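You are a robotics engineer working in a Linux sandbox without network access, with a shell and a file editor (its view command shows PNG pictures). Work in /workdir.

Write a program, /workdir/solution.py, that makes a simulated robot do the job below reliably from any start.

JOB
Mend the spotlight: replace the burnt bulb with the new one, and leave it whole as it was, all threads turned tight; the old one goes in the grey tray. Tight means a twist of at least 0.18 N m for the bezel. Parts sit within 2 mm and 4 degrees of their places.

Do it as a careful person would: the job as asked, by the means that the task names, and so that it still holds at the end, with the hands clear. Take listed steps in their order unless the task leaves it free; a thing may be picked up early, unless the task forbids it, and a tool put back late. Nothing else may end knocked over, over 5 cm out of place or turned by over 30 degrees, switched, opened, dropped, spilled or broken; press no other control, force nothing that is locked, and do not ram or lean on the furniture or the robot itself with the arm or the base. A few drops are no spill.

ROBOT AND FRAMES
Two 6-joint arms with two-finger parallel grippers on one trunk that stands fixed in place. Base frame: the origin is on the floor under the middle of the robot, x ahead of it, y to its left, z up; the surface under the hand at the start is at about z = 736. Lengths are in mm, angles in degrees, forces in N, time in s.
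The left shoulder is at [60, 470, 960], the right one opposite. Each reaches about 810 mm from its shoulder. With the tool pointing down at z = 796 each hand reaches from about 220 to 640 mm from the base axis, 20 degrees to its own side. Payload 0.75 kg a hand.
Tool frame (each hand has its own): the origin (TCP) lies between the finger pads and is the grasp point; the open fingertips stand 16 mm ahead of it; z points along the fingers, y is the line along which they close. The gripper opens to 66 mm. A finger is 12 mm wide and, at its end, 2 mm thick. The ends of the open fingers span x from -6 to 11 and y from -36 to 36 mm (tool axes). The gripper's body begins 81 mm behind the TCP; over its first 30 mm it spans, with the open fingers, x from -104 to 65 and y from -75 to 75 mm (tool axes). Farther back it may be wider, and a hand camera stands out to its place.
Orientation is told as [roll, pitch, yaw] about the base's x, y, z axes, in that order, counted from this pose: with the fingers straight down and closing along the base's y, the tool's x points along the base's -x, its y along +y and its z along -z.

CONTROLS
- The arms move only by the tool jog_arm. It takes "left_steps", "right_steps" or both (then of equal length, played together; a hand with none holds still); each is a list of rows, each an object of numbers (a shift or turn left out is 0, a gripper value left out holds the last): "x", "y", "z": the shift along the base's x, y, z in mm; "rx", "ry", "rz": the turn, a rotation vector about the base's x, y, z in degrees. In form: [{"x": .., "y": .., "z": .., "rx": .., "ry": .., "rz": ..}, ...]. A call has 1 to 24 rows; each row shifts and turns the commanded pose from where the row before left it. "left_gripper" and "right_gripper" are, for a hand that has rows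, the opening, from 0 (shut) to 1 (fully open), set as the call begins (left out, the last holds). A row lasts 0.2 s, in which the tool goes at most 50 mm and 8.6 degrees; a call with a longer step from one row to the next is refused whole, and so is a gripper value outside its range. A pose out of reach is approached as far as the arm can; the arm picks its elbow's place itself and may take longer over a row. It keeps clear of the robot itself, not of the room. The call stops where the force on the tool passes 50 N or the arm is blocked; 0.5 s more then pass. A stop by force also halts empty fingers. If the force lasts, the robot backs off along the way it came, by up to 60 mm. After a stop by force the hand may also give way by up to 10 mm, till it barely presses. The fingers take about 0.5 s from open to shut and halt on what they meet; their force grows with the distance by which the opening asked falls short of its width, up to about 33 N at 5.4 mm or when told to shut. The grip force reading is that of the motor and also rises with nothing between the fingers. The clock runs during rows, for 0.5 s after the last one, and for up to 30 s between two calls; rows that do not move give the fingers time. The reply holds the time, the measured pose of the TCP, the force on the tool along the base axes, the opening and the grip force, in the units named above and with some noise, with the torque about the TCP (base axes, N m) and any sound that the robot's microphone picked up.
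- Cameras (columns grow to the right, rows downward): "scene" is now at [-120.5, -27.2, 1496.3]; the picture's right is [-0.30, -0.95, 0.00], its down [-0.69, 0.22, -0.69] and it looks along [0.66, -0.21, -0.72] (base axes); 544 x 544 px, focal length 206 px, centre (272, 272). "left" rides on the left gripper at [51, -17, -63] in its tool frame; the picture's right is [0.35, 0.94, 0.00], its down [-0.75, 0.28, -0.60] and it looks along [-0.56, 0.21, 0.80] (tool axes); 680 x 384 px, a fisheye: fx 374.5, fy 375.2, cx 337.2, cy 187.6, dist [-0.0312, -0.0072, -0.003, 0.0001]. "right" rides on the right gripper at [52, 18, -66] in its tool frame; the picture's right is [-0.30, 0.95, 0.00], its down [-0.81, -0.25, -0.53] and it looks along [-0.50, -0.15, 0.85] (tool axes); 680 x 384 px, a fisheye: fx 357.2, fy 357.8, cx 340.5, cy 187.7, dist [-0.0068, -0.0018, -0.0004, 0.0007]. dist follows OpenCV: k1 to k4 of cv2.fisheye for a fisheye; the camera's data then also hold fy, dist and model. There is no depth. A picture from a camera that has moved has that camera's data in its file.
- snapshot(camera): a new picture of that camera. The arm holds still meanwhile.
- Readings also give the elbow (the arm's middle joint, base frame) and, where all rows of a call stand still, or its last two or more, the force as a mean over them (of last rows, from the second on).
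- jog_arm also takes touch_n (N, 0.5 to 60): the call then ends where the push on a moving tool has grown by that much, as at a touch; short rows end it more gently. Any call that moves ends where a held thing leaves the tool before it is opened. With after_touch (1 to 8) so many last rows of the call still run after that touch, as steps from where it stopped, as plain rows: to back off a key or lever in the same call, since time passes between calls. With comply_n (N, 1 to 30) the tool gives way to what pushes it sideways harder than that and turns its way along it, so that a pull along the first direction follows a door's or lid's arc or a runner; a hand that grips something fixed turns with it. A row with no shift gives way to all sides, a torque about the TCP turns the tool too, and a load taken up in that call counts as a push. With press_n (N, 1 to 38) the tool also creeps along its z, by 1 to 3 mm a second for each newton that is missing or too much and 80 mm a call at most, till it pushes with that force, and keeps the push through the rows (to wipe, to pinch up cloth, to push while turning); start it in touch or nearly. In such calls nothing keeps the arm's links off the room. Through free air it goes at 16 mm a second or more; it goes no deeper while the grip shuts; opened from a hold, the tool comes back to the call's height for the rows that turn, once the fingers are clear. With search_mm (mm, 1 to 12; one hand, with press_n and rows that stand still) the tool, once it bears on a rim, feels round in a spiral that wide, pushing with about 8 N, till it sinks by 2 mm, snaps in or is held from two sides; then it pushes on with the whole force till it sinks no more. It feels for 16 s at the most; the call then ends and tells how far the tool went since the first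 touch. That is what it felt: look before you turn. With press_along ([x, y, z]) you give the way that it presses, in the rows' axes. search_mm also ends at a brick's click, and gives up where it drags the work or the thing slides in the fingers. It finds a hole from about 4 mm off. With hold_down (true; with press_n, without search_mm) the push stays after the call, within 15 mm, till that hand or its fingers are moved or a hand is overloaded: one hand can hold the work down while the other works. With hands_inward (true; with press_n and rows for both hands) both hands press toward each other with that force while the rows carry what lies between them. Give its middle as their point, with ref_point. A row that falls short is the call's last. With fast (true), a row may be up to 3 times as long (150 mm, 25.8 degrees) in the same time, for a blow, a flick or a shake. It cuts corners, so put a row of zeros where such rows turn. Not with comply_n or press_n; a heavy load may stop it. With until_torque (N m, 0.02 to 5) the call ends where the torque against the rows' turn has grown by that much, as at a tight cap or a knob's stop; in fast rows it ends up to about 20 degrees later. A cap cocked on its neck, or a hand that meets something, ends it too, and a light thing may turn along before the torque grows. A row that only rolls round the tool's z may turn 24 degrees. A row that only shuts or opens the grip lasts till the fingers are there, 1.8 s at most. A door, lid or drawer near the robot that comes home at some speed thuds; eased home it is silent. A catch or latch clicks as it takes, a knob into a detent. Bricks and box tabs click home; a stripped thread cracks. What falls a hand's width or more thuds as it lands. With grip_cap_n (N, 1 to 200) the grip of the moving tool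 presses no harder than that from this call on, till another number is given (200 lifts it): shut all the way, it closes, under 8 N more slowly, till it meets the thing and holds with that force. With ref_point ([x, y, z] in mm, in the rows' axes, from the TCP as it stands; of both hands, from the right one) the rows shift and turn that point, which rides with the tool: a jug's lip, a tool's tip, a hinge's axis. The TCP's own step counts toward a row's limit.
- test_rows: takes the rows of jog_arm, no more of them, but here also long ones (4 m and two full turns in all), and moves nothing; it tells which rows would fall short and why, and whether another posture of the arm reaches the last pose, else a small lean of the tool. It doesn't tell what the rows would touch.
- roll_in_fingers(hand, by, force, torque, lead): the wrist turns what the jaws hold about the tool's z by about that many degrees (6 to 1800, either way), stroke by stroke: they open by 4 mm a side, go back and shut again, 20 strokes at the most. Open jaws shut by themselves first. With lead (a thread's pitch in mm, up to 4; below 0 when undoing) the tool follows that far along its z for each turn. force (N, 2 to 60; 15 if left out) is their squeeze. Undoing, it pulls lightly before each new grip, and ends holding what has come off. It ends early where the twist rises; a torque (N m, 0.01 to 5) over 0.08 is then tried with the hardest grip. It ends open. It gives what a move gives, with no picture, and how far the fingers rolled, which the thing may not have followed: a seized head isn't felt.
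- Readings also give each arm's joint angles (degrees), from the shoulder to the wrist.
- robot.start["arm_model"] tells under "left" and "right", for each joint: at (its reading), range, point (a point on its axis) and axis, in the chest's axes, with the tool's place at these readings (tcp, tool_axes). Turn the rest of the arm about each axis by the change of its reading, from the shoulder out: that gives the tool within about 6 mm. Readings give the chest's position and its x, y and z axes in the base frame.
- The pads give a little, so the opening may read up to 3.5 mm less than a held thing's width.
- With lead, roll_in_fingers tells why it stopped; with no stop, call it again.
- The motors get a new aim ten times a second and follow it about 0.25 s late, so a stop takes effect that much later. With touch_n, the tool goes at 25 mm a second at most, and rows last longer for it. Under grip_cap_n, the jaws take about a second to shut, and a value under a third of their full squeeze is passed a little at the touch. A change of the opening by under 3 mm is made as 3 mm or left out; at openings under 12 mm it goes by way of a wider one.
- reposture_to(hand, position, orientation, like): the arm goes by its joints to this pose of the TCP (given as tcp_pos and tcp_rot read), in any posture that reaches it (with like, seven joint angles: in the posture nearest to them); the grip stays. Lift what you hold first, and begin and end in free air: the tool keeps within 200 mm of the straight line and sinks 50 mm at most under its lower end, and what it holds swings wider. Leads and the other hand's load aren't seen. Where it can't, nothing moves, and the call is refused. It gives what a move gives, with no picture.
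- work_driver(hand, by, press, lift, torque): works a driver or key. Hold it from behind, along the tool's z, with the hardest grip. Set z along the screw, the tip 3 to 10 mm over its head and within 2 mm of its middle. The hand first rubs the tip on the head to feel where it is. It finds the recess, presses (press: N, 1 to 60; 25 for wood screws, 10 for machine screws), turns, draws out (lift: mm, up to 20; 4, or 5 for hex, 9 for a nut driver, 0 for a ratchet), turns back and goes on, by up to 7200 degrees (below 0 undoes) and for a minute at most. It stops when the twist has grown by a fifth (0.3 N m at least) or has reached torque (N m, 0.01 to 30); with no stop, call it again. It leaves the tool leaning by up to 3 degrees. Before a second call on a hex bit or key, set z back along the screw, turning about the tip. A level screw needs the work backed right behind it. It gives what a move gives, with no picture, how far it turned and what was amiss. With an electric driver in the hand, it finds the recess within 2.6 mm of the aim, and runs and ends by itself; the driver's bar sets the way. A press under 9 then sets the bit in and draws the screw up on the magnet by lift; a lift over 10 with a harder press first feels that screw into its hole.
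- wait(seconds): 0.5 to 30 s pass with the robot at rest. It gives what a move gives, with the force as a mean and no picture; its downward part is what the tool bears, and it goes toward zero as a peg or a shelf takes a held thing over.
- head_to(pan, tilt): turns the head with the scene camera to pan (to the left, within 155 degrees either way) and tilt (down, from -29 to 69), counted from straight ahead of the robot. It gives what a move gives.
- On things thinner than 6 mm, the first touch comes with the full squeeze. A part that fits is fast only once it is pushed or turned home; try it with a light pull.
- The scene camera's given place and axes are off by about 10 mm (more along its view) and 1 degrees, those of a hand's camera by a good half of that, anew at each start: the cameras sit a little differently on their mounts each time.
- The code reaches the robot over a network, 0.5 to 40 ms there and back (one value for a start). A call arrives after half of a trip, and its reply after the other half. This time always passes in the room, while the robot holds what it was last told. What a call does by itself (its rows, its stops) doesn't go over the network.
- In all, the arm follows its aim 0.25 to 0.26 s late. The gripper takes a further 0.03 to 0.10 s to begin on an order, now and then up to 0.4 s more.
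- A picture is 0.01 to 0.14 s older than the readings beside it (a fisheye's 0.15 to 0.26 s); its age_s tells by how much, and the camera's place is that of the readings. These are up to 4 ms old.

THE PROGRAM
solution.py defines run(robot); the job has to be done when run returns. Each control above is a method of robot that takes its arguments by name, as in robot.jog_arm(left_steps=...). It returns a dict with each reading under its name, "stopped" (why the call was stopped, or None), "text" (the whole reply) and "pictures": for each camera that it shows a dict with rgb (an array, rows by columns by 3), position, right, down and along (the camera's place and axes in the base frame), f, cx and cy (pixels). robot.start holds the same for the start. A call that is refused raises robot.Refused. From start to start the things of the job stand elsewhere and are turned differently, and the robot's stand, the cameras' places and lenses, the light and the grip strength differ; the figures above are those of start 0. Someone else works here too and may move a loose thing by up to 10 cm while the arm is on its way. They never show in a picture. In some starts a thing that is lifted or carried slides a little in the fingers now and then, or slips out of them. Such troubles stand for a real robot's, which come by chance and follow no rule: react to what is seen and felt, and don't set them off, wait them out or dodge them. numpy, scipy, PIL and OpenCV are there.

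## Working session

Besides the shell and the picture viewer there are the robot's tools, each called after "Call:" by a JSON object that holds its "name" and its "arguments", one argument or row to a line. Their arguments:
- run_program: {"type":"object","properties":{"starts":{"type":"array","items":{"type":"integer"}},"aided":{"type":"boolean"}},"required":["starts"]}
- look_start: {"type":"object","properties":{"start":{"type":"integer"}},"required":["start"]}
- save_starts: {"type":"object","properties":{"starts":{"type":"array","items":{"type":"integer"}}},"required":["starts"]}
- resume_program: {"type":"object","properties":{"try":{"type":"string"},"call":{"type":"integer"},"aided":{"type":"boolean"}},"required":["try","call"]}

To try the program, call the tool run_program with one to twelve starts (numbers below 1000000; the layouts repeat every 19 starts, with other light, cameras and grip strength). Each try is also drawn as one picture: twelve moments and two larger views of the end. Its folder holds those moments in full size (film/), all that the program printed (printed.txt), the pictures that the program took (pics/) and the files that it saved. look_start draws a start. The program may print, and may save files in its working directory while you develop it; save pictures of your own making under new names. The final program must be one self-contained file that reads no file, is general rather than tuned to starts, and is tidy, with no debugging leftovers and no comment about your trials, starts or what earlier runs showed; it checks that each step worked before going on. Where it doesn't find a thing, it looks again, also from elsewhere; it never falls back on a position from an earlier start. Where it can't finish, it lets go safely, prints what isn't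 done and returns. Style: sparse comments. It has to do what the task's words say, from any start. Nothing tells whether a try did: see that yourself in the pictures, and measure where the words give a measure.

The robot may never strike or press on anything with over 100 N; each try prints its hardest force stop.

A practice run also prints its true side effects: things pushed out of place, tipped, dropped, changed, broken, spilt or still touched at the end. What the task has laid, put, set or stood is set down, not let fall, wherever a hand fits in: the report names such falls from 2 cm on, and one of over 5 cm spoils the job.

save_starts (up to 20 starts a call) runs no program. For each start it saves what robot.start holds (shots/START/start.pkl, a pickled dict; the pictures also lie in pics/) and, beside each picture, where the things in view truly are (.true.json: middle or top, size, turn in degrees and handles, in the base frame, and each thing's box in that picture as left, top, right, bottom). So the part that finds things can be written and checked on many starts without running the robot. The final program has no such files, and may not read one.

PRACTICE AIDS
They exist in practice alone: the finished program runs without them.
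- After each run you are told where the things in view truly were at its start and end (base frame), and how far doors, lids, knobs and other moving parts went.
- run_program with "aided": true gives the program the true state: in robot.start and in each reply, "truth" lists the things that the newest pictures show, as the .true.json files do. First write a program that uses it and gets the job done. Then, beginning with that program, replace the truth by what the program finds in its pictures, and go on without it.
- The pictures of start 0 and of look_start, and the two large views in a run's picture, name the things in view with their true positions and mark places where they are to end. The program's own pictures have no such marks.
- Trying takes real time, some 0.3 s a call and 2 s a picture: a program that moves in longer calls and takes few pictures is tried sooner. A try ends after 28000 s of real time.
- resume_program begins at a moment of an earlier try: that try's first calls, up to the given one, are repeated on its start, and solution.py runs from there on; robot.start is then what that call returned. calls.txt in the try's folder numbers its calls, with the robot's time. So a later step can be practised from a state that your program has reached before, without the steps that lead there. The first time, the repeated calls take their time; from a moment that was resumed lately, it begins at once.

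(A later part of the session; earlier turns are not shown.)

```bash
cd /workdir/dev && cat src/20_cam.py src/30_solid.py src/35_shapes.py
```

```text
def sample(image, pixels):
    flat = pixels.reshape(-1, 2).astype(np.float32)
    count = len(flat)
    flat = np.resize(flat, (count // 1000 + 1, 1000, 2))
    values = cv2.remap(image, flat, None, cv2.INTER_LINEAR, borderMode=cv2.BORDER_REPLICATE)
    return values.reshape((-1,) + image.shape[2:])[:count].reshape(pixels.shape[:-1] + image.shape[2:])


def finger_edges(width):
    """The three edges that outline each fingertip in the hand camera, in tool axes."""
    far, near = np.array([-1.7, width / 2, TIP]), np.array([8.3, width / 2, TIP])
    outer = near + [0, 1.6, 0]
    edges = np.array([(far + [-6.6, 0, -30], far), (far, near), (outer, outer + [6.1, 12.8, -30])])
    return np.array([edges, edges[:, ::-1] * [1, -1, 1]])


class Picture:
    """A picture with the means to go between its pixels and the room."""

    def __init__(self, data, arm=None):
        self.rgb, self.arm = np.ascontiguousarray(data["rgb"], np.uint8), arm
        self.size = np.array(self.rgb.shape[1::-1])
        self.focal = np.array([data["f"], data.get("fy", data["f"])], float)
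        self.centre = np.array([data["cx"], data["cy"]], float)
        self.bend = np.r_[np.array(data["dist"])[::-1], 1] if data.get("model") == "fisheye" else None
        self.told = np.array(data["position"], float), turn(turn_of(np.array([data[k] for k in ("right", "down", "along")]).T))
        if arm:
            tool = self.told[1] @ arm.given_mount[1].T
            self.q, self.width = arm.angles_at(arm.q, self.told[0] - tool @ arm.given_mount[0], tool), arm.width
        self.soft = cv2.GaussianBlur(self.rgb.astype(np.float32), (0, 0), 0.8)
        self.locate()

    def locate(self):
        self.place, self.axes = self.told
        if self.arm:
            self.tcp, self.tool = self.arm.pose(self.q)
            self.place, self.axes = self.tcp + self.tool @ self.arm.mount[0], self.tool @ self.arm.mount[1]

    def lens(self, local):
        if self.bend is None:
            return self.centre + self.focal * local[..., :2] / np.maximum(local[..., 2:], 1e-3)
        side = norm(local[..., :2]) + 1e-9
        theta = np.minimum(np.arctan2(side, local[..., 2]), 1.45)
        return self.centre + self.focal * local[..., :2] * (theta * np.polyval(self.bend, theta ** 2) / side)[..., None]

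    def sight(self, pixels):
        flat = (pixels - self.centre) / self.focal
        side = norm(flat)[..., None] + 1e-9
        theta = np.arctan(side)
        if self.bend is not None:
            for _ in range(12):
                theta = side / np.polyval(self.bend, theta ** 2)
        return np.concatenate([flat / side * np.sin(theta), np.cos(theta)], -1)

    def project(self, points):
        return self.lens((points - self.place) @ self.axes)

    def rays(self, pixels):
        return self.sight(pixels) @ self.axes.T

    def shows(self, points, margin=5.0):
        """Which points lie inside the picture and are not behind a finger."""
        pixels = self.project(points)
        seen = ((pixels > margin) & (pixels < self.size - 1 - margin)).all(-1)
        if self.arm:
            seen &= norm((pixels - self.centre) / self.focal) < 1.0
            eye, local = self.arm.mount[0], (points - self.tcp) @ self.tool
            rays = unit(local - eye)
            for edges in finger_edges(self.width):
                normals = unit(np.cross(edges[:, 0] - eye, edges[:, 1] - eye))
                covered = (rays @ normals.T > -margin / self.focal[0]).all(-1)
                seen &= ~covered | (np.abs(local[..., 1]) < self.width / 2 - 0.5) & (local[..., 2] < TIP)
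        return seen


def fit_fingers(pictures, mount, spread):
    """Corrects the camera's mount by the outline of the fingers; gives the correction and its weight."""
    picture = pictures[0]
    bright = np.array([p.soft.max(2) for p in pictures])
    mean = bright.mean(0)
    high = np.percentile(bright, 75, axis=0)
    dark = (high < np.percentile(high, 12) + 45).astype(np.float32)
    edges = finger_edges(picture.width).reshape(-1, 2, 3)
    along = np.linspace(0.15, 0.85, 10)[:, None, None]
    points = (edges[:, 0] + along * (edges[:, 1] - edges[:, 0])).reshape(-1, 3)
    tangents = np.tile(unit(edges[:, 1] - edges[:, 0]), (10, 1))

    def outline(change, points=points):
        return picture.lens((points - mount[0] - change[:3]) @ turn(change[3:]) @ mount[1])

    def outward(change):
        return unit(outline(change, points + 0.1 * tangents) - outline(change))[:, ::-1] * [1, -1]

    shifts = np.array(list(itertools.product(np.arange(-18, 18.1, 1.5), repeat=3)))
    pixels, normals = picture.lens((points - mount[0] - shifts[:, None]) @ mount[1]), outward(np.zeros(6))
    blurred = cv2.GaussianBlur(dark, (0, 0), 3)
    contrast = (sample(blurred, pixels - 5 * normals) - sample(blurred, pixels + 5 * normals)).mean(1)
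    change = np.r_[shifts[contrast.argmax()], 0, 0, 0]
    for reach in (9, 6, 4, 3):
        pixels, normals, steps = outline(change), outward(change), np.arange(-reach, reach + 0.01, 0.1)
        line = pixels[:, None] + steps[:, None] * normals[:, None]
        off = steps[(sample(mean, line + normals[:, None]) - sample(mean, line - normals[:, None])).argmax(1)]
        weight = 0.3 / (1 + (3 * off / reach) ** 2) ** 2
        J = np.array([np.sum((outline(change + d) - pixels) * normals, 1) / 0.01 for d in 0.01 * np.eye(6)]).T
        information = J.T * weight @ J
        change += np.linalg.solve(information + np.diag(spread ** -2), J.T * weight @ off - change / spread ** 2)
    if np.median(np.abs(off)) > 1.2:
        raise Trouble("the fingers were not made out in the hand camera")
    dbg("fingers", change, contrast.max(), np.median(np.abs(off)))
    return change, information, dark


def match_features(pictures, hidden):
    """Features followed through the pictures: the picture, track and ray of each sighting."""
    sift, found = cv2.SIFT_create(1500, contrastThreshold=0.02, enable_precise_upscale=True), []
    for picture in pictures:
        keys, looks = sift.detectAndCompute(cv2.cvtColor(picture.rgb, cv2.COLOR_RGB2GRAY), (~hidden).astype(np.uint8))
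        small = [i for i, key in enumerate(keys) if key.size < 12]
        if len(small) < 30:
            found.append((np.zeros((0, 3)), np.zeros((0, 128))))
        else:
            found.append((picture.sight(np.array([keys[i].pt for i in small])), unit(np.sqrt(looks[small]))))
    first, links = np.cumsum([0] + [len(rays) for rays, _ in found]), []
    for i, j in itertools.combinations(np.nonzero(np.diff(first))[0], 2):
        apart = 1 - found[i][1] @ found[j][1].T
        nearest, two = apart.argmin(1), np.partition(apart, 1, 1)
        a = np.nonzero((two[:, 0] < 0.6 * two[:, 1]) & (apart.argmin(0)[nearest] == np.arange(len(nearest))))[0]
        if len(a) < 18:
            continue
        u, v = found[i][0][a], found[j][0][nearest[a]]
        agree = cv2.findEssentialMat(u[:, :2] / u[:, 2:], v[:, :2] / v[:, 2:], np.eye(3), cv2.RANSAC, 0.999, 0.004)[1]
        if agree is not None and agree.sum() >= 14:
            a = a[agree.ravel() > 0]
            links.append(np.c_[a + first[i], nearest[a] + first[j]])
    if len(links) < len(pictures):
        raise Trouble("the pictures have too little in common to calibrate the arm")
    links = np.vstack(links)
    graph = sparse.coo_matrix((np.ones(len(links)), links.T), (first[-1], first[-1]))
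    track = sparse.csgraph.connected_components(graph, directed=False)[1]
    keep = np.bincount(track)[track] >= 3
    view = np.repeat(np.arange(len(found)), np.diff(first))
    return view[keep], np.unique(track[keep], return_inverse=True)[1], np.vstack([rays for rays, _ in found])[keep]


def calibrate(arm, pictures):
    """Finds the joints' zero errors and the camera's mount by bundle adjustment; gives the points seen."""
    mount = arm.given_mount
    spread = np.array([0.05, 1.0, 1.0, 4.0, 4.0, 4.0, 6.0, 6.0, 6.0, 0.5, 0.5, 0.5])
    by_fingers, information, dark = fit_fingers(pictures, mount, spread[6:])
    view, track, sights = match_features(pictures, ndimage.binary_dilation(dark, iterations=8))
    gather = sparse.coo_matrix((np.ones(len(track)), (track, np.arange(len(track))))).tocsr()
    total = lambda each: (gather @ each.reshape(len(track), -1)).reshape((-1,) + each.shape[1:])
    x, points = np.r_[np.zeros(6), by_fingers], None
    for tolerance in np.maximum(30 * 0.8 ** np.arange(32), 0.6):
        arm.offset, arm.mount = x[:6].copy(), (mount[0] + x[6:9], turn(x[9:]) @ mount[1])
        shifts, turns = np.zeros((2, len(pictures), 12, 3))
        for i, picture in enumerate(pictures):
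            picture.locate()
            J = arm.chain(picture.q + arm.offset)[2]
            turns[i, :6], turns[i, 9:] = np.radians(J[3:].T), np.radians(picture.tool.T)
            shifts[i, :6], shifts[i, 6:9] = J[:3].T + np.cross(turns[i, :6], picture.place - picture.tcp), picture.tool.T
        eyes = np.array([p.place for p in pictures])[view]
        rays = np.einsum("nij,nj->ni", np.array([p.axes for p in pictures])[view], sights)
        if points is None:
            across = np.eye(3) - 0.995 * rays[:, :, None] * rays[:, None]
            points = np.linalg.solve(total(across), total(across @ (eyes + 300 * rays)[..., None]))[..., 0]
        toward, far = unit(points[track] - eyes), norm(points[track] - eyes)
        error = 360 * (toward - rays)
        weight = (0.3 / (tolerance ** 2 + norm(error) ** 2) * (norm(error) < 8 * tolerance))[:, None, None]
        by_point = 360 * (np.eye(3) - toward[:, :, None] * toward[:, None]) / far[:, None, None]
        by_x = -shifts[view] @ by_point - 360 * np.cross(turns[view], rays[:, None])
        inverse = np.linalg.inv(total(weight * by_point @ by_point) + 1e-4 / tolerance ** 2 * np.eye(3))
        mixed, pull = total(weight * by_x @ by_point), total(weight * by_point @ error[..., None])
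        H = np.einsum("nik,njk->ij", weight * by_x, by_x) - np.einsum("nik,njk->ij", mixed @ inverse, mixed) + np.diag(spread ** -2)
        g = np.einsum("nik,nk->i", weight * by_x, error) - (mixed @ inverse @ pull).sum(0)[:, 0] + x / spread ** 2
        H[6:, 6:] += information
        g[6:] += information @ (x[6:] - by_fingers)
        step = -np.linalg.solve(H, g)
        x += step
        points -= np.clip((inverse @ (pull + (step @ mixed)[..., None]))[..., 0], -60, 60)
    good = total(1.0 * (norm(error) < 1.2))
    dbg("calib", x, "sd", np.sqrt(np.diag(np.linalg.inv(H)))[1:9], len(track), good.sum(), np.median(norm(error)))
    if good.sum() < 400 or np.median(norm(error)) > 1.5:
        raise Trouble("the arm's calibration did not settle")
    return points[(good >= 3) & (np.trace(inverse, axis1=1, axis2=2) < 40)]


def align(arm, points, mark, known_points, known_mark):
    """Shifts and turns the arm's frame so that what it saw lies on what the other arm saw; gives the turn."""
    tree = spatial.cKDTree(known_points - known_mark)
    yaw = max(np.arange(-4, 4.05, 0.1), key=lambda a: np.exp(-tree.query((points - mark) @ turn(a * UP).T)[0] ** 2 / 9).sum())
    arm.offset[0] += yaw * arm.axes[0, 2]
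    arm.origin = known_mark - arm.shoulder - turn(yaw * UP) @ (mark - arm.shoulder)
    return turn(yaw * UP)



class Shape:
    """A turned part: its section, the rims that show as edges and the walls that show in outline.

    Flats draw it out into a box with round corners.
    """

    CELL = 0.25

    def __init__(self, section, rims, walls=(), flats=(0, 0)):
        self.section, self.flats = np.array(section, float), np.r_[flats, 0.0]
        self.rims, self.walls = np.array(rims, float), np.array(walls, float).reshape(-1, 2, 2)
        self.radius, self.height = np.vstack([self.section, self.rims]).max(0)
        mirrored = np.vstack([self.section, self.section[::-1] * [-1, 1]]) + [self.radius + 1, 1]
        filled = np.zeros((mirrored.max(0)[::-1] / self.CELL).astype(int) + 5, np.uint8)
        for half in np.split(mirrored, 2):
            cv2.fillPoly(filled, [np.round(half / self.CELL).astype(np.int32)], 1)
        self.filled = cv2.erode(filled, np.ones((5, 5), np.uint8)) > 0
        self.rim_edges = np.hstack([self.ring(*rim) for rim in self.rims])
        sides = zip(self.section, np.roll(self.section, 1, 0))
        profile = np.vstack([np.linspace(a, b, int(norm(a - b) / 8) + 1, endpoint=False) for a, b in sides] + [self.rims])
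        self.skin = np.vstack([self.ring(*at)[0] for at in np.unique(profile, axis=0)])

    def ring(self, radius, z):
        out = heading(np.arange(0.5, 361))
        line = max(radius, 0.1) * out + np.sign(out) * self.flats + z * UP
        run = np.r_[0, np.cumsum(norm(np.diff(line, axis=0)))]
        at = np.linspace(0, run[-1], int(12 + run[-1] / 4), endpoint=False)
        index = np.searchsorted(run, at, "right") - 1
        tangents = unit(line[index + 1] - line[index])
        return line[index] + (at - run[index])[:, None] * tangents, tangents

    def holds(self, points):
        out = norm(np.maximum(np.abs(points[..., :2]) - self.flats[:2], 0))
        row = np.clip((points[..., 2] + 1) / self.CELL + 0.5, 0, len(self.filled) - 1)
        column = np.minimum((out + self.radius + 1) / self.CELL + 0.5, self.filled.shape[1] - 1)
        return self.filled[row.astype(int), column.astype(int)]

    def edges(self, eye):
        edges = [self.rim_edges]
        for (r0, z0), (r1, z1) in self.walls:
            grazing = (r0 + (eye[2] - z0) * (r1 - r0) / (z1 - z0)) / (norm(eye[:2]) + 1e-9)
            count = int(abs(z1 - z0) / 3) + 1
            for side in (-1, 1) if abs(grazing) < 0.9 else ():
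                out = heading(bearing_of(eye) + side * np.degrees(np.arccos(grazing)))
                along = (r1 - r0) * out + (z1 - z0) * UP
                points = r0 * out + z0 * UP + (np.arange(count)[:, None] + 0.5) / count * along
                edges.append((points, np.tile(unit(along), (count, 1))))
        return np.hstack(edges)


class Solid:
    """A shape at a place: the middle of its foot, its size and its axes."""

    def __init__(self, shape, foot, scale, frame=LEVEL):
        self.shape, self.foot, self.scale, self.frame = shape, np.array(foot, float), scale * np.ones(3), frame
        self.radius, self.height, self.axis = shape.radius * self.scale[0], shape.height * self.scale[2], frame[:, 2]
        self.middle, self.tilt = self.at(shape.height / 2), angle(self.axis, UP)
        self.bulk = np.hypot(self.radius + norm(self.scale * shape.flats), self.height / 2)
        self.match = 0.0

    def at(self, level):
        return self.foot + level * self.scale[2] * self.axis

    def moved(self, shift, R=LEVEL):
        return Solid(self.shape, shift + R @ self.foot, self.scale, R @ self.frame)

    def turned(self, R):
        return self.moved(self.middle - R @ self.middle, R)

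    def seen_from(self, p, R):
        return self.moved(-R.T @ p, R.T)

    def local(self, points):
        return (points - self.foot) @ self.frame / self.scale

    def skin(self):
        return self.foot + self.scale * self.shape.skin @ self.frame.T

    def distance(self, points):
        """From the upright hull of the shape; below zero inside it."""
        local = self.local(points)
        beyond = np.abs(local[..., :2]) - self.shape.flats[:2]
        out = norm(np.maximum(beyond, 0)) + np.minimum(beyond.max(-1), 0) - self.shape.radius
        return self.scale[0] * np.maximum(out, np.abs(local[..., 2] - self.shape.height / 2) - self.shape.height / 2)

    def edges(self, picture, others=(), anywhere=False):
        """Points on the edges that the camera can see, with their directions."""
        points, tangents = self.shape.edges(self.local(picture.place))
        points, tangents = self.foot + self.scale * points @ self.frame.T, tangents @ self.frame.T
        steps, toward = np.r_[0.8:8:0.8, 8:70:1.6, 70:160:5], unit(picture.place - self.middle)
        way = points[:, None] + steps[:, None] * unit(picture.place - points)[:, None]
        seen = np.ones(len(points), bool) if anywhere else picture.shows(points)
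        for solid in (self, *others):
            if norm(np.cross(solid.middle - self.middle, toward)) < solid.bulk + self.bulk:
                seen[seen] = ~solid.shape.holds(solid.local(way[seen])).any(1)
        return points[seen], tangents[seen]


def across(picture, points, tangents):
    pixels = picture.project(points)
    return pixels, unit(picture.project(points + 0.1 * tangents) - pixels)[..., ::-1] * [1, -1]


@functools.lru_cache(32)
def grain(picture, blur):
    """The direction of the picture's edges as a doubled angle, spread over some pixels."""
    gx, gy = (cv2.Sobel(picture.soft, -1, dx, 1 - dx) / 8 for dx in (1, 0))
    xx, yy, xy = (gx * gx).sum(2), (gy * gy).sum(2), (gx * gy).sum(2)
    doubled = np.dstack([xx - yy, 2 * xy]) / (xx + yy + 40)[..., None]
    return cv2.GaussianBlur(doubled, (0, 0), blur) * np.float32(np.hypot(1, blur / 1.6))


def outline_scores(solid, pictures, shifts, slack, others):
    """How well the solid's edges lie on the pictures' edges at each shift."""
    total, count, whole = np.zeros(len(shifts)), np.zeros(len(shifts)), 1.0
    for picture in pictures:
        points, tangents = solid.edges(picture, others, anywhere=True)
        n = across(picture, points, tangents)[1]
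        moved = points + shifts[:, None]
        seen = picture.shows(moved)
        blur = max(0.7, round(2 * slack * picture.focal[0] / norm(solid.middle - picture.place)) / 2)
        fits = sample(grain(picture, blur), picture.project(moved)) * np.c_[n[:, 0] ** 2 - n[:, 1] ** 2, 2 * n[:, 0] * n[:, 1]]
        total += (np.minimum(fits.sum(-1), 1) * seen).sum(1)
        count += seen.sum(1)
        whole = max(whole, len(points))
    return total / (count + 0.3 * whole)


def peaks(scores, places, count, apart):
    """The indices of the best scores whose places lie apart."""
    scores, best = scores.astype(float), []
    while len(best) < count and np.isfinite(scores.max()):
        best.append(scores.argmax())
        scores[norm(places - places[best[-1]]) < apart] = -np.inf
    return best


def lattice(reach, step):
    return step * np.array(list(itertools.product(*[np.arange(-int(r / step), int(r / step) + 1) for r in reach])), float)


def nearest_edges(picture, pixels, normals, reach):
    """For each pixel the offset of the likeliest edge along its normal, and how clear it is."""
    steps = np.arange(-np.ceil(reach) - 1.5, np.ceil(reach) + 1.51, 0.5)
    line, side = pixels[:, None] + steps[:, None] * normals[:, None], (normals[:, ::-1] * [1.5, -1.5])[:, None]
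    left, right = sample(picture.soft, line + side), sample(picture.soft, line - side)
    colours = (left + right + sample(picture.soft, line)) / 3
    strength, steps = norm(colours[:, 2:] - colours[:, :-2]), steps[2:-2]
    before, here, after = strength[:, :-2], strength[:, 1:-1], strength[:, 2:]
    peak = (here >= before) & (here > after) & (here > 0.6 * norm(left - right)[:, 2:-2])
    clear = peak * here ** 2 / (here ** 2 + 12)
    best = (clear * here ** 0.3 * np.exp(-(steps / reach) ** 2)).argmax(1)
    b, h, a, clear = (v[np.arange(len(best)), best] for v in (before, here, after, clear))
    return steps[best] + np.clip(0.25 * (a - b) / np.maximum(2 * h - a - b, 1e-6), -0.25, 0.25), clear


def refine(solid, pictures, shift, swing=(0, 0, 0), size=0.0, others=(), slack=2.5):
    """Pulls the solid onto the pictures' edges; shift, swing and size tell how freely."""
    spread = np.r_[shift, swing, [size] * 3] + 1e-5
    done = np.zeros(9)
    for reach in np.r_[slack, np.geomspace(slack, 0.6, 6), 0.6]:
        H, g, hits, count = np.diag(spread ** -2), -done / spread ** 2, 0.0, 0
        for picture in pictures:
            points, tangents = solid.edges(picture, others)
            if len(points) < 5:
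                continue
            pixels, normals = across(picture, points, tangents)
            span = max(2.0, reach * picture.focal[0] / norm(solid.middle - picture.place))
            off, clear = nearest_edges(picture, pixels, normals, span)
            slope = np.array([np.sum((picture.project(points + d) - pixels) * normals, 1) for d in 0.1 * np.eye(3)]).T * 10
            J = np.c_[slope, np.radians(np.cross(points - solid.middle, slope)), solid.scale * solid.local(points) * (slope @ solid.frame)]
            weight = clear / (1 + (off / (0.6 * span)) ** 2) ** 2 / span ** 2
            H, g = H + J.T * weight @ J, g + J.T * weight @ off
            hits, count = hits + np.sum(clear * np.exp(-(off / (0.8 * span)) ** 2)), count + len(points)
        step = np.linalg.solve(H, g)
        done += step
        solid = Solid(solid.shape, solid.foot + step[:3], solid.scale * (1 + step[6:]), solid.frame).turned(turn(step[3:6]))
    solid.match = hits / (count + 8)
    return solid


def fit(guesses, pictures, reach, swing=(0, 0, 0), size=0.0, others=(), step=2.0, tries=4):
    """Finds a solid within reach of one of the guesses."""
    shifts, starts = lattice(reach, step), []
    for guess in guesses:
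        scores = outline_scores(guess, pictures, shifts, step / 2, others)
        starts += [(scores[i], guess.moved(shifts[i])) for i in peaks(scores, shifts, tries, 1.5 * step)]
    starts.sort(key=lambda start: -start[0])
    fits = [refine(start, pictures, reach, swing, size, others, max(2.5, step)) for _, start in starts[:tries]]
    return max(fits, key=lambda found: found.match)


BEZEL = Shape([(23.5, 0), (27.6, 0), (27.5, 60), (25.6, 63), (19.4, 63), (19.4, 58.6), (23.5, 58.6)],
              [(27.6, 0), (27.5, 60), (25.6, 63), (19.4, 63), (19.4, 58.6)], [(27.6, 0), (27.5, 60)])
BULB = Shape([(0, 0), (10.5, 0), (11.9, 1.3), (11.9, 20.2), (9.9, 22.2), (0, 22.2)],
             [(11.9, 1.3), (11.9, 20.2), (9.9, 22.2)], [(11.9, 1.3), (11.9, 20.2)])
REFLECTOR = Shape([(13, 0), (16, 0), (16, 8), (21.8, 20.6), (21.9, 32), (18.7, 32), (18.7, 24), (4.7, 8.7), (13, 6)],
                  [(16, 0), (21.8, 20.6), (21.9, 32), (18.7, 32), (21.9, 39.6), (4.7, 8.7)],
                  [(16, 0), (16, 8), (16, 8), (21.8, 20.6), (21.8, 20.6), (21.9, 39.6)])
NECK = Shape([(0, 0), (23.2, 0), (23.2, 7.6), (21.5, 9.4), (13.7, 9.4), (12.3, 8), (12.3, 1.5), (0, 1.5)],
             [(23.2, 0), (21.5, 9.4), (13.7, 9.4), (12.3, 8), (12.3, 1.5)])
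BODY = Shape([(0, 0), (6, 0), (6, 35), (3, 37.9), (0, 37.9)], [(6, 35)], flats=(34, 19))
BOARD = Shape([(0, 0), (1, 0), (1, 21), (0, 21)], [(1, 0), (1, 21)], flats=(61.2, 42.3))
TRAY = Shape([(0, 0), (7, 0), (10, 4), (10, 25), (7.3, 25), (7.3, 4), (0, 4)], [(8.5, 1.5), (10, 24.5), (7.3, 25), (7.3, 4)], flats=(40, 33))
```

```bash
cd /workdir/dev && cat src/40_bench.py; cat src/99_dev.py x_slip.py mk.sh ed.py off.py rep.py
```

```text
def hues(picture, low, high, saturation):
    hue, strength, value = cv2.split(cv2.cvtColor(picture.soft / 255, cv2.COLOR_RGB2HSV))
    return (hue > low) & (hue < high) & (strength > saturation) & (value > 0.2)


def orange(picture):
    return hues(picture, 10, 38, 0.64)


def gold(picture):
    return hues(picture, 40, 72, 0.42) & dark(picture, 0.85)


def dark(picture, share=0.45):
    value = picture.soft.max(2)
    return value < share * np.percentile(value, 75)


def busy(picture):
    level = np.log(picture.soft + 25)
    return np.hypot(cv2.Sobel(level, -1, 1, 0), cv2.Sobel(level, -1, 0, 1)).max(2) > 0.2


def tones(picture):
    """Greenness, warmth and brightness of each pixel on a log scale."""
    return np.log(cv2.GaussianBlur(picture.soft, (0, 0), 1.2) + 10) @ np.float32([[-0.5, 1, 0], [1, 0, 1], [-0.5, -1, 0]])


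def best_views(pictures, solid, count=5):
    skin = solid.skin()[::7]
    worth = {p: p.shows(skin).mean() ** 3 / norm(p.place - solid.middle) for p in pictures if p.shows(skin).mean() > 0.4}
    return sorted(worth, key=worth.get, reverse=True)[:count]


def votes(tint, pictures, places, radius):
    """How much of a ball at each place shows this tint, over the pictures that show it."""
    total, count = 0.0, 0.0
    for picture in pictures:
        seen = picture.shows(places)
        if seen.any():
            blur = 0.5 * radius * picture.focal[0] / np.median(norm(places[seen] - picture.place))
            total = total + seen * sample(cv2.GaussianBlur(np.float32(tint(picture)), (0, 0), blur), picture.project(places))
        count = count + seen
    return total / (count + 0.7)


def spot_lamp(picture):
    """The lamp's rough place in a scene picture: orange on a dark body on the green table."""
    places = np.array([480, 0, TABLE_ABOUT]) + lattice((220, 400, 0), 4)
    share = lambda tint, around: np.mean([votes(tint, [picture], places + step, 10) for step in around], 0) * 1.7
    green = lambda p: hues(p, 65, 215, 0.05) & ~dark(p, 0.65)
    scores = share(orange, [[-25, 0, 55], [-25, 0, 80], [-10, 18, 70], [-10, -18, 70]])
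    scores *= np.minimum(share(dark, [[0, 38, 33]]), share(dark, [[0, -38, 33]])) + 0.1
    scores *= share(green, np.vstack([r * heading(np.arange(80, 281, 20)) for r in (100, 140)])) ** 2
    dbg("spot", scores[peaks(scores, places, 2, 50)])
    return places[scores.argmax()] if scores.max() > 0.04 else None


def back_plane(points, lamp):
    """A point and the normal of the leaflet that leans behind the lamp."""
    points = points[(points[:, 2] > lamp[2] + 20) & (points[:, 0] > lamp[0] + 40) & (norm(points - lamp) < 400)]
    if len(points) < 20:
        raise Trouble("the room behind the lamp was not made out")
    a, b, c = np.random.default_rng(0).choice(points, (3, 500))
    normals = unit(np.cross(b - a, c - a))
    close = (np.abs(points @ normals.T - np.sum(a * normals, 1)) < 4) & (np.abs(normals[:, 0]) > 0.6)
    points = points[close[:, close.sum(0).argmax()]]
    normal = np.linalg.svd(points - points.mean(0), full_matrices=False)[2][2]
    return points.mean(0), -np.sign(normal[0]) * normal


class Bench:
    """The table round the lamp: where it is bare, and what stands about on it."""

    CELL = 3.0

    def __init__(self, pictures, points, lamp):
        self.height = lamp[2]
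        self.back, self.normal = back_plane(points, lamp)
        ring, self.colour = lamp + np.vstack([r * heading(np.arange(70, 291, 5)) for r in (90, 110, 130, 150)]), {}
        for arm in {p.arm for p in pictures}:
            seen = np.vstack([sample(tones(p), p.project(ring))[p.shows(ring)] for p in pictures if p.arm is arm])
            self.colour[arm] = np.median(seen[seen[:, 2] <= max(GLARE, np.percentile(seen[:, 2], 40))], 0)
        self.cells = lamp + self.CELL * np.mgrid[-110:111, -170:171, :1][..., 0].transpose(1, 2, 0)
        shown = np.array([p.shows(self.cells) for p in pictures])
        plain = np.sum(shown & [sample(np.float32(self.plain(p)), p.project(self.cells)) > 0.5 for p in pictures], 0)
        bare = (plain >= 0.7 + 0.25 * shown.sum(0)) & ((self.cells - self.back) @ self.normal > 3)
        patches = ndimage.label(ndimage.binary_opening(bare, iterations=2))[0]
        specks = ndimage.label((patches == 0) | ~np.isin(patches, patches[norm(self.cells - lamp) < 110]))[0]
        self.bare = (specks == 0) | (np.bincount(specks.ravel())[specks] < 6)
        hull = cv2.convexHull(np.argwhere(self.bare)[:, ::-1].astype(np.int32))
        self.top = cv2.fillConvexPoly(np.zeros(self.bare.shape, np.uint8), hull, 1) > 0
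        self.margin = self.CELL * ndimage.distance_transform_edt(self.bare)
        self.clutter = np.zeros((0, 3))

    def plain(self, picture):
        tone = tones(picture)
        green, warm, bright = cv2.split(tone - self.colour[picture.arm])
        return ((np.abs(green) < 0.07) | (tone[..., 2] > GLARE)) & (np.abs(warm) < 0.14) & (bright > -0.6) & ~busy(picture)

    def grey(self, picture):
        tone = tones(picture)
        green, warm, bright = cv2.split(tone - self.colour[picture.arm])
        return (green < -0.04) & (np.abs(warm) < 0.15) & (bright > -0.8) & (tone[..., 2] < GLARE)

    def note_clutter(self, known):
        """Takes all that is neither bare table nor a known solid for an obstacle."""
        taken = ~self.bare & np.all([solid.distance(self.cells + 10 * UP) > 25 for solid in known], 0)
        border = self.cells[taken & ~ndimage.binary_erosion(taken, border_value=1)][::2]
        tops = self.cells[::5, ::5] + np.where(taken[::5, ::5, None], 40, -5) * UP
        side = unit(np.cross(self.normal, UP))
        leaflet = self.back + lattice((450, 220, 0), 12) @ [side, np.cross(side, self.normal), self.normal]
        self.clutter = np.vstack([border + 10 * UP, border + 25 * UP, border + 40 * UP, *tops, leaflet[leaflet[:, 2] > self.height]])


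import pickle, traceback, time, builtins
np.set_printoptions(precision=1, suppress=True, linewidth=200)
OUT = []
class Tap:
    def __init__(s, robot):
        s._r = robot; s.start = robot.start; s.Refused = robot.Refused; s.log = []; s.truth = {}; s.shift = np.zeros(3); s.job = None; s.fits = []; s.events = []
        s.note('start', {}, robot.start)
    def note(s, name, kw, rep):
        for t in rep.get('truth') or []: s.truth[t['name']] = {**t, 'call': len(s.log)}
        s.log.append((name, kw, {**rep, 'pictures': {c: {k: v for k, v in p.items() if k != 'rgb'} for c, p in rep['pictures'].items()}}))
        ex = [l for l in rep['text'].split('\n') if not l.startswith(('left_', 'right_', 't:', 'chest', 'head', 'taken')) and 'joints allow' not in l and 'mean' not in l]
        if ex: OUT.append('  [%d %s] %s' % (len(s.log) - 1, name, ex))
    def __getattr__(s, name):
        f = getattr(s._r, name)
        def g(**kw):
            rep = f(**kw); s.note(name, kw, rep); return rep
        return g
TAP = None
def dbg(*a):
    OUT.append(' '.join(['#%d' % (len(TAP.log) - 1)] + [str(round(float(x), 2) if isinstance(x, (float, np.floating)) else x) for x in a]))
def print(*a):
    dbg('PRINT', *a); builtins.print('#%d' % (len(TAP.log) - 1), *a)
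def true_middle(t, solid):
    extra = {BULB: 1.4}.get(solid.shape, 0) * solid.scale[2]
    return np.array(t['centre']) + TAP.shift - extra * solid.axis
def frame(job):
    TAP.job = job
    if 'bezel' in TAP.truth: TAP.shift = job.bezel.solid.middle - TAP.truth['bezel']['centre']
def lamp_error(s):
    t = TAP.truth.get('lamp body'); return t and (s.foot - t['centre'] - TAP.shift)[:2]
def seen(tag, thing, f):
    t = TAP.truth.get({'tray': 'scrap tray'}.get(thing.name, thing.name)); TAP.fits.append((len(TAP.log) - 1, tag, thing.name, f.foot, f.scale, f.frame, f.match))
    dbg(tag, thing.name, f.foot, 'd', f.foot - thing.solid.foot, 'tilt %.1f m %.2f' % (f.tilt, f.match), *(('err', f.middle - true_middle(t, f), 'tt', t['tilt'], '' if t['call'] == len(TAP.log) - 1 else 'old') if t else ()))
def st(a, tag, p=None, R=None):
    at, ax = a.pose()
    dbg(tag, at if p is None else at - p, '' if R is None else turn_of(ax @ R.T), 'w', a.width, 'Tz', a.torque[2])
_run = run
def run(robot):
    global TAP
    TAP = Tap(robot); t0 = time.process_time(); t1 = time.time()
    try: _run(TAP)
    except Exception: OUT.append(traceback.format_exc()); builtins.print(traceback.format_exc()[-500:])
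    finally:
        builtins.print('cpu', round(time.process_time() - t0), 'real', round(time.time() - t1), [l for l in OUT if 'END' in l])
        open('dbg.txt', 'w').write('\n'.join(OUT) + '\n'); pickle.dump(TAP.log, open('log.pkl', 'wb'))
        if TAP.job: pickle.dump(dict(arms={a.side: (a.offset, a.mount, a.origin) for a in TAP.job.arms}, fits=TAP.fits, shift=TAP.shift, fixed=[(s.foot, s.scale, s.frame) for s in TAP.job.fixed + [TAP.job.neck]]), open('state.pkl', 'wb'))


import random
SLIP = dict(carry=random.SystemRandom().choice([0, 1, 2, 3, 4, 5]), far=random.SystemRandom().choice([15, 25, 35, 50, 80, 130]), count=-1, gone=0.0, last=None)
_play = Arm.play
def _slipping(self, aims, width=None, **options):
    job = TAP.job
    if job and job.part and SLIP['carry'] is not None:
        if job.source is not SLIP['last']:
            SLIP.update(last=job.source, count=SLIP['count'] + 1, gone=-12.0)
        if SLIP['count'] == SLIP['carry']:
            at = self.chain(self.aim)[0]
            for i, aim in enumerate(aims):
                p = self.chain(aim)[0]; SLIP['gone'] += norm(p - at); at = p
                if SLIP['gone'] > SLIP['far']:
                    SLIP['carry'] = None
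                    _play(self, aims[:i + 1])
                    print('EMULATED slip', job.part.name, SLIP['count'], SLIP['far'], job.held.moved(*self.pose()).foot - job.source.foot)
                    _play(self, (aims[i + 1:] + [aims[-1]] * 3)[:3], self.width + 8)
                    _play(self, [self.aim] * 3, 0)
                    raise Stopped('the held thing left the tool')
    _play(self, aims, width, **options)
Arm.play = _slipping
#!/bin/bash
cd /workdir/dev; cat src/[0-8]*.py "$@" src/99_dev.py > /workdir/solution.py; python3 -m py_compile /workdir/solution.py
def edit(f,*pairs):
    s=open('/workdir/dev/src/'+f).read()
    for a,b in zip(pairs[::2],pairs[1::2]):
        if isinstance(a,tuple):
            i=s.index(a[0]); j=s.index(a[1],i) if a[1] else len(s); s=s[:i]+b+s[j:]
        else:
            assert s.count(a)==1,(s.count(a),a); s=s.replace(a,b)
    open('/workdir/dev/src/'+f,'w').write(s)
import sys,glob,pickle,time
sys.path.insert(0,'/workdir/dev')
for _f in sorted(glob.glob('/workdir/dev/src/[0-8]*.py')): exec(compile(open(_f).read(),_f,'exec'))
from logs import loadlog
from mont import mont
np.set_printoptions(precision=2, suppress=True, linewidth=200)
def dbg(*a): print(*[round(float(x),2) if isinstance(x,(float,np.floating)) else x for x in a])
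def tru(*a): pass
class Stub:
    def __init__(s,start): s.start=start
def pictures_of(run,h):
    log=loadlog(run); arm=Arm(Stub(log[0][2]),h); P=[]; T={}
    for i,(n,kw,r) in enumerate(log):
        for t in r.get('truth') or []: T[t['name']]=t
        if h+'_tcp_pos' in r: arm.read(r)
        if n=='snapshot' and kw['camera']==h:
            p=Picture(r['pictures'][h],arm); p.truth=dict(T); p.call=i; p.file=r['pictures'][h]['file']; P.append(p)
    return arm,P,T
def overlay(p,solids,zoom=None,size=420,pad=1.25,others=(),gamma=1):
    if not isinstance(solids,(list,tuple)): solids=[solids]
    U=[p.project(s.edges(p,[o for o in list(solids)+list(others) if o is not s and isinstance(o,Solid)])[0]) for s in solids]
    A=np.vstack(U)
    if len(A)<3: A=np.array([[150,0],[530,380.]])
    c=(A.min(0)+A.max(0))/2; z=zoom or size/(np.ptp(A,axis=0).max()*pad)
    M=np.array([[-z,0,size/2+z*c[0]],[0,-z,size/2+z*c[1]]])
    im=cv2.warpAffine(p.rgb[...,::-1],M,(size,size),flags=cv2.INTER_CUBIC); im=(255*(im/255.)**gamma).astype(np.uint8)
    for u,col in zip(U,[(255,0,0),(255,0,255),(0,0,255),(0,200,0)]*3):
        for x in u@M[:,:2].T+M[:,2]: cv2.circle(im,tuple(np.round(x*8).astype(int)),8,col,-1,cv2.LINE_AA,3)
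    cv2.putText(im,str(getattr(p,'call','')),(3,14),0,.45,(0,255,255))
    return im
def near(P,c,n): return sorted([p for p in P if p.shows(np.array([c]),25)[0]],key=lambda p:norm(p.place-c))[:n]
def calibrated(run,h):
    arm,P,T=pictures_of(run,h); arm.offset,arm.mount,X=pickle.load(open(f'/workdir/dev/cal_{run}_{h}.pkl','rb'))
    for p in P: p.locate()
    return arm,P,T
def load(run,n=11):
    import os
    log=pickle.load(open(f'/workdir/runs/{run}/log.pkl','rb')); h=[kw['camera'] for nm,kw,r in log if nm=='snapshot' and kw['camera']!='scene'][0]
    f=f'/workdir/dev/cal_{run}_{h}.pkl'
    if not os.path.exists(f):
        arm,P,T=pictures_of(run,h); X=calibrate(arm,P[:n]); pickle.dump((arm.offset,arm.mount,X),open(f,'wb'))
    return calibrated(run,h)
def crop(p,c,half,size=400,gamma=1):
    u=p.project(c); z=size/2/(half*p.focal[0]/norm(c-p.place)); up=unit(p.project(c+UP)-u); Rm=np.array([[-up[1],up[0]],[-up[0],-up[1]]])*z
    im=cv2.warpAffine(p.rgb[...,::-1],np.c_[Rm,size/2-Rm@u],(size,size),flags=cv2.INTER_CUBIC); im=(255*(im/255.)**gamma).astype(np.uint8)
    cv2.putText(im,str(p.call),(3,14),0,.45,(255,0,0)); return im
def runof(s): return ('016' if s<10 else '017')+f'_start{s}'
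def foot_of(t): return np.r_[t['centre'][:2],t['foot_top_z'][0]]
def survey_of(s,h):
    arm,P,T=calibrated(runof(s),h); X=pickle.load(open(f'/workdir/dev/cal_{runof(s)}_{h}.pkl','rb'))[2]; f,k=pickle.load(open(f'/workdir/dev/bez_{s}_{h}.pkl','rb'))
    return arm,P,T,X,Solid(BEZEL,f,k)
def pmap(f,items):
    import multiprocessing as mp
    cv2.setNumThreads(1)
    with mp.Pool(2) as pool: return pool.map(f,items,1)
def both(s):
    A=[survey_of(s,h) for h in ('left','right')]
    if A[0][4].foot[1]<0: A=A[::-1]
    (a,P,T,X,b),(a2,P2,_,X2,b2)=A; a2.origin=b.foot-b2.foot
    for p in P2: p.locate()
    return [a,a2],P+P2,T,np.vstack([X,X2+a2.origin]),b,b.foot-foot_of(T['bezel'])
def whole(run):
    S=pickle.load(open(f'/workdir/runs/{run}/state.pkl','rb')); log=loadlog(run); start=log[0][2] if 'left' in log[0][2]['pictures'] else {**log[0][2],'pictures':{**log[1][2]['pictures'],**log[2][2]['pictures']}}; A={h:Arm(Stub(start),h) for h in('left','right')}; P={}; T={}
    for h,a in A.items(): a.offset,a.mount,a.origin=S['arms'][h]
    for i,(n,kw,r) in enumerate(log):
        for t in r.get('truth') or []: T[t['name']]=t
        for h,a in A.items():
            if h+'_tcp_pos' in r: a.read(r)
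        if n=='snapshot' and kw['camera'] in A:
            p=P[i]=Picture(r['pictures'][kw['camera']],A[kw['camera']]); p.truth=dict(T); p.call=i
    return A,P,S
import sys,glob,pickle,re,numpy as np
np.set_printoptions(precision=1, suppress=True, linewidth=200)
N=['bezel','reflector','lens','burnt bulb','new bulb','scrap tray','lamp body']
for d in sorted(sum([glob.glob(f'/workdir/runs/{a}*' if '_' not in a else f'/workdir/runs/{a}') for a in sys.argv[1:]],[])):
    log=pickle.load(open(d+'/log.pkl','rb')); L=open(d+'/dbg.txt').read().split('\n'); print('==',d.split('/')[-1],len(log))
    T={};first={};ev=[];worst=(0,0,0);F=(0,0); last={}
    for i,(n,kw,r) in enumerate(log):
        h='left' if 'left_steps' in kw or kw.get('camera')=='left' or kw.get('hand')=='left' else 'right'
        if h+'_ft_force' in r: F=max(F,(round(np.linalg.norm(r[h+'_ft_force'])),i)); held=r[h+'_grasp_force']>8
        for t in r.get('truth') or []:
            m=t['name']
            if m not in N: continue
            first.setdefault(m,t)
            if m in T:
                dv=np.array(t['centre'])-T[m]['centre']
                if np.linalg.norm(dv)>6 and (not held) and (last[m]>i-2 or m in('scrap tray','lamp body') or abs(dv[2])<2): ev.append(f"{i} {m} moved {dv} tilt {t['tilt']}")
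                elif t['tilt']>7 and abs(t['tilt']-T[m]['tilt'])>4: ev.append(f"{i} {m} tilt {t['tilt']}")
            T[m]=t; last[m]=i
            if m=='lamp body': worst=max(worst,(t['centre'][2]-first[m]['centre'][2],t['tilt'],i))
    for l in L:
        if 'PRINT' in l or l.startswith('  [') and 'torque' not in l or 'Error' in l or 'Failure:' in l or 'Trouble:' in l: print('  ',l.strip()[:200])
    if ev: print('  events:','; '.join(ev))
    w=[];c=0
    for l in L:
        if re.match(r'#\d+ seat ',l): c+=1
        if re.match(r'#\d+ down ',l) and c: w.append(c-1); c=0
    tw=[float(l.split()[3]) for l in L if re.match(r'#\d+ (run|stop|step) ',l)]
    lo={}
    for l in L:
        m=re.match(r'#(\d+) (seated|hold same|neck|search) ?([a-z ]*) ?\[.*?(?: m |\] )(\d\.\d+)',l)
        if m: k=m[2][:4]+' '+m[3].strip()[:3]; lo[k]=min(lo.get(k,9),float(m[4]))
    print('  lamp lift/tilt',worst,'F',F,'wiggles',w,'twist',tw and (max(tw),tw[-1]),[l[l.index('['):] for l in L if 'END' in l])
    print('  ',' '.join(f'{k}:{v}' for k,v in lo.items()))
    if all(m in T for m in N):
        c=lambda D,m:np.array(D[m]['centre'])
        print('   final',*[m[:3]+str(c(T,m)-c(T,'lamp body')-c(first,m2)+c(first,'lamp body')) for m,m2 in(('bezel','bezel'),('reflector','reflector'),('lens','lens'),('new bulb','burnt bulb'))],'old',c(T,'burnt bulb')-c(T,'scrap tray'))
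```

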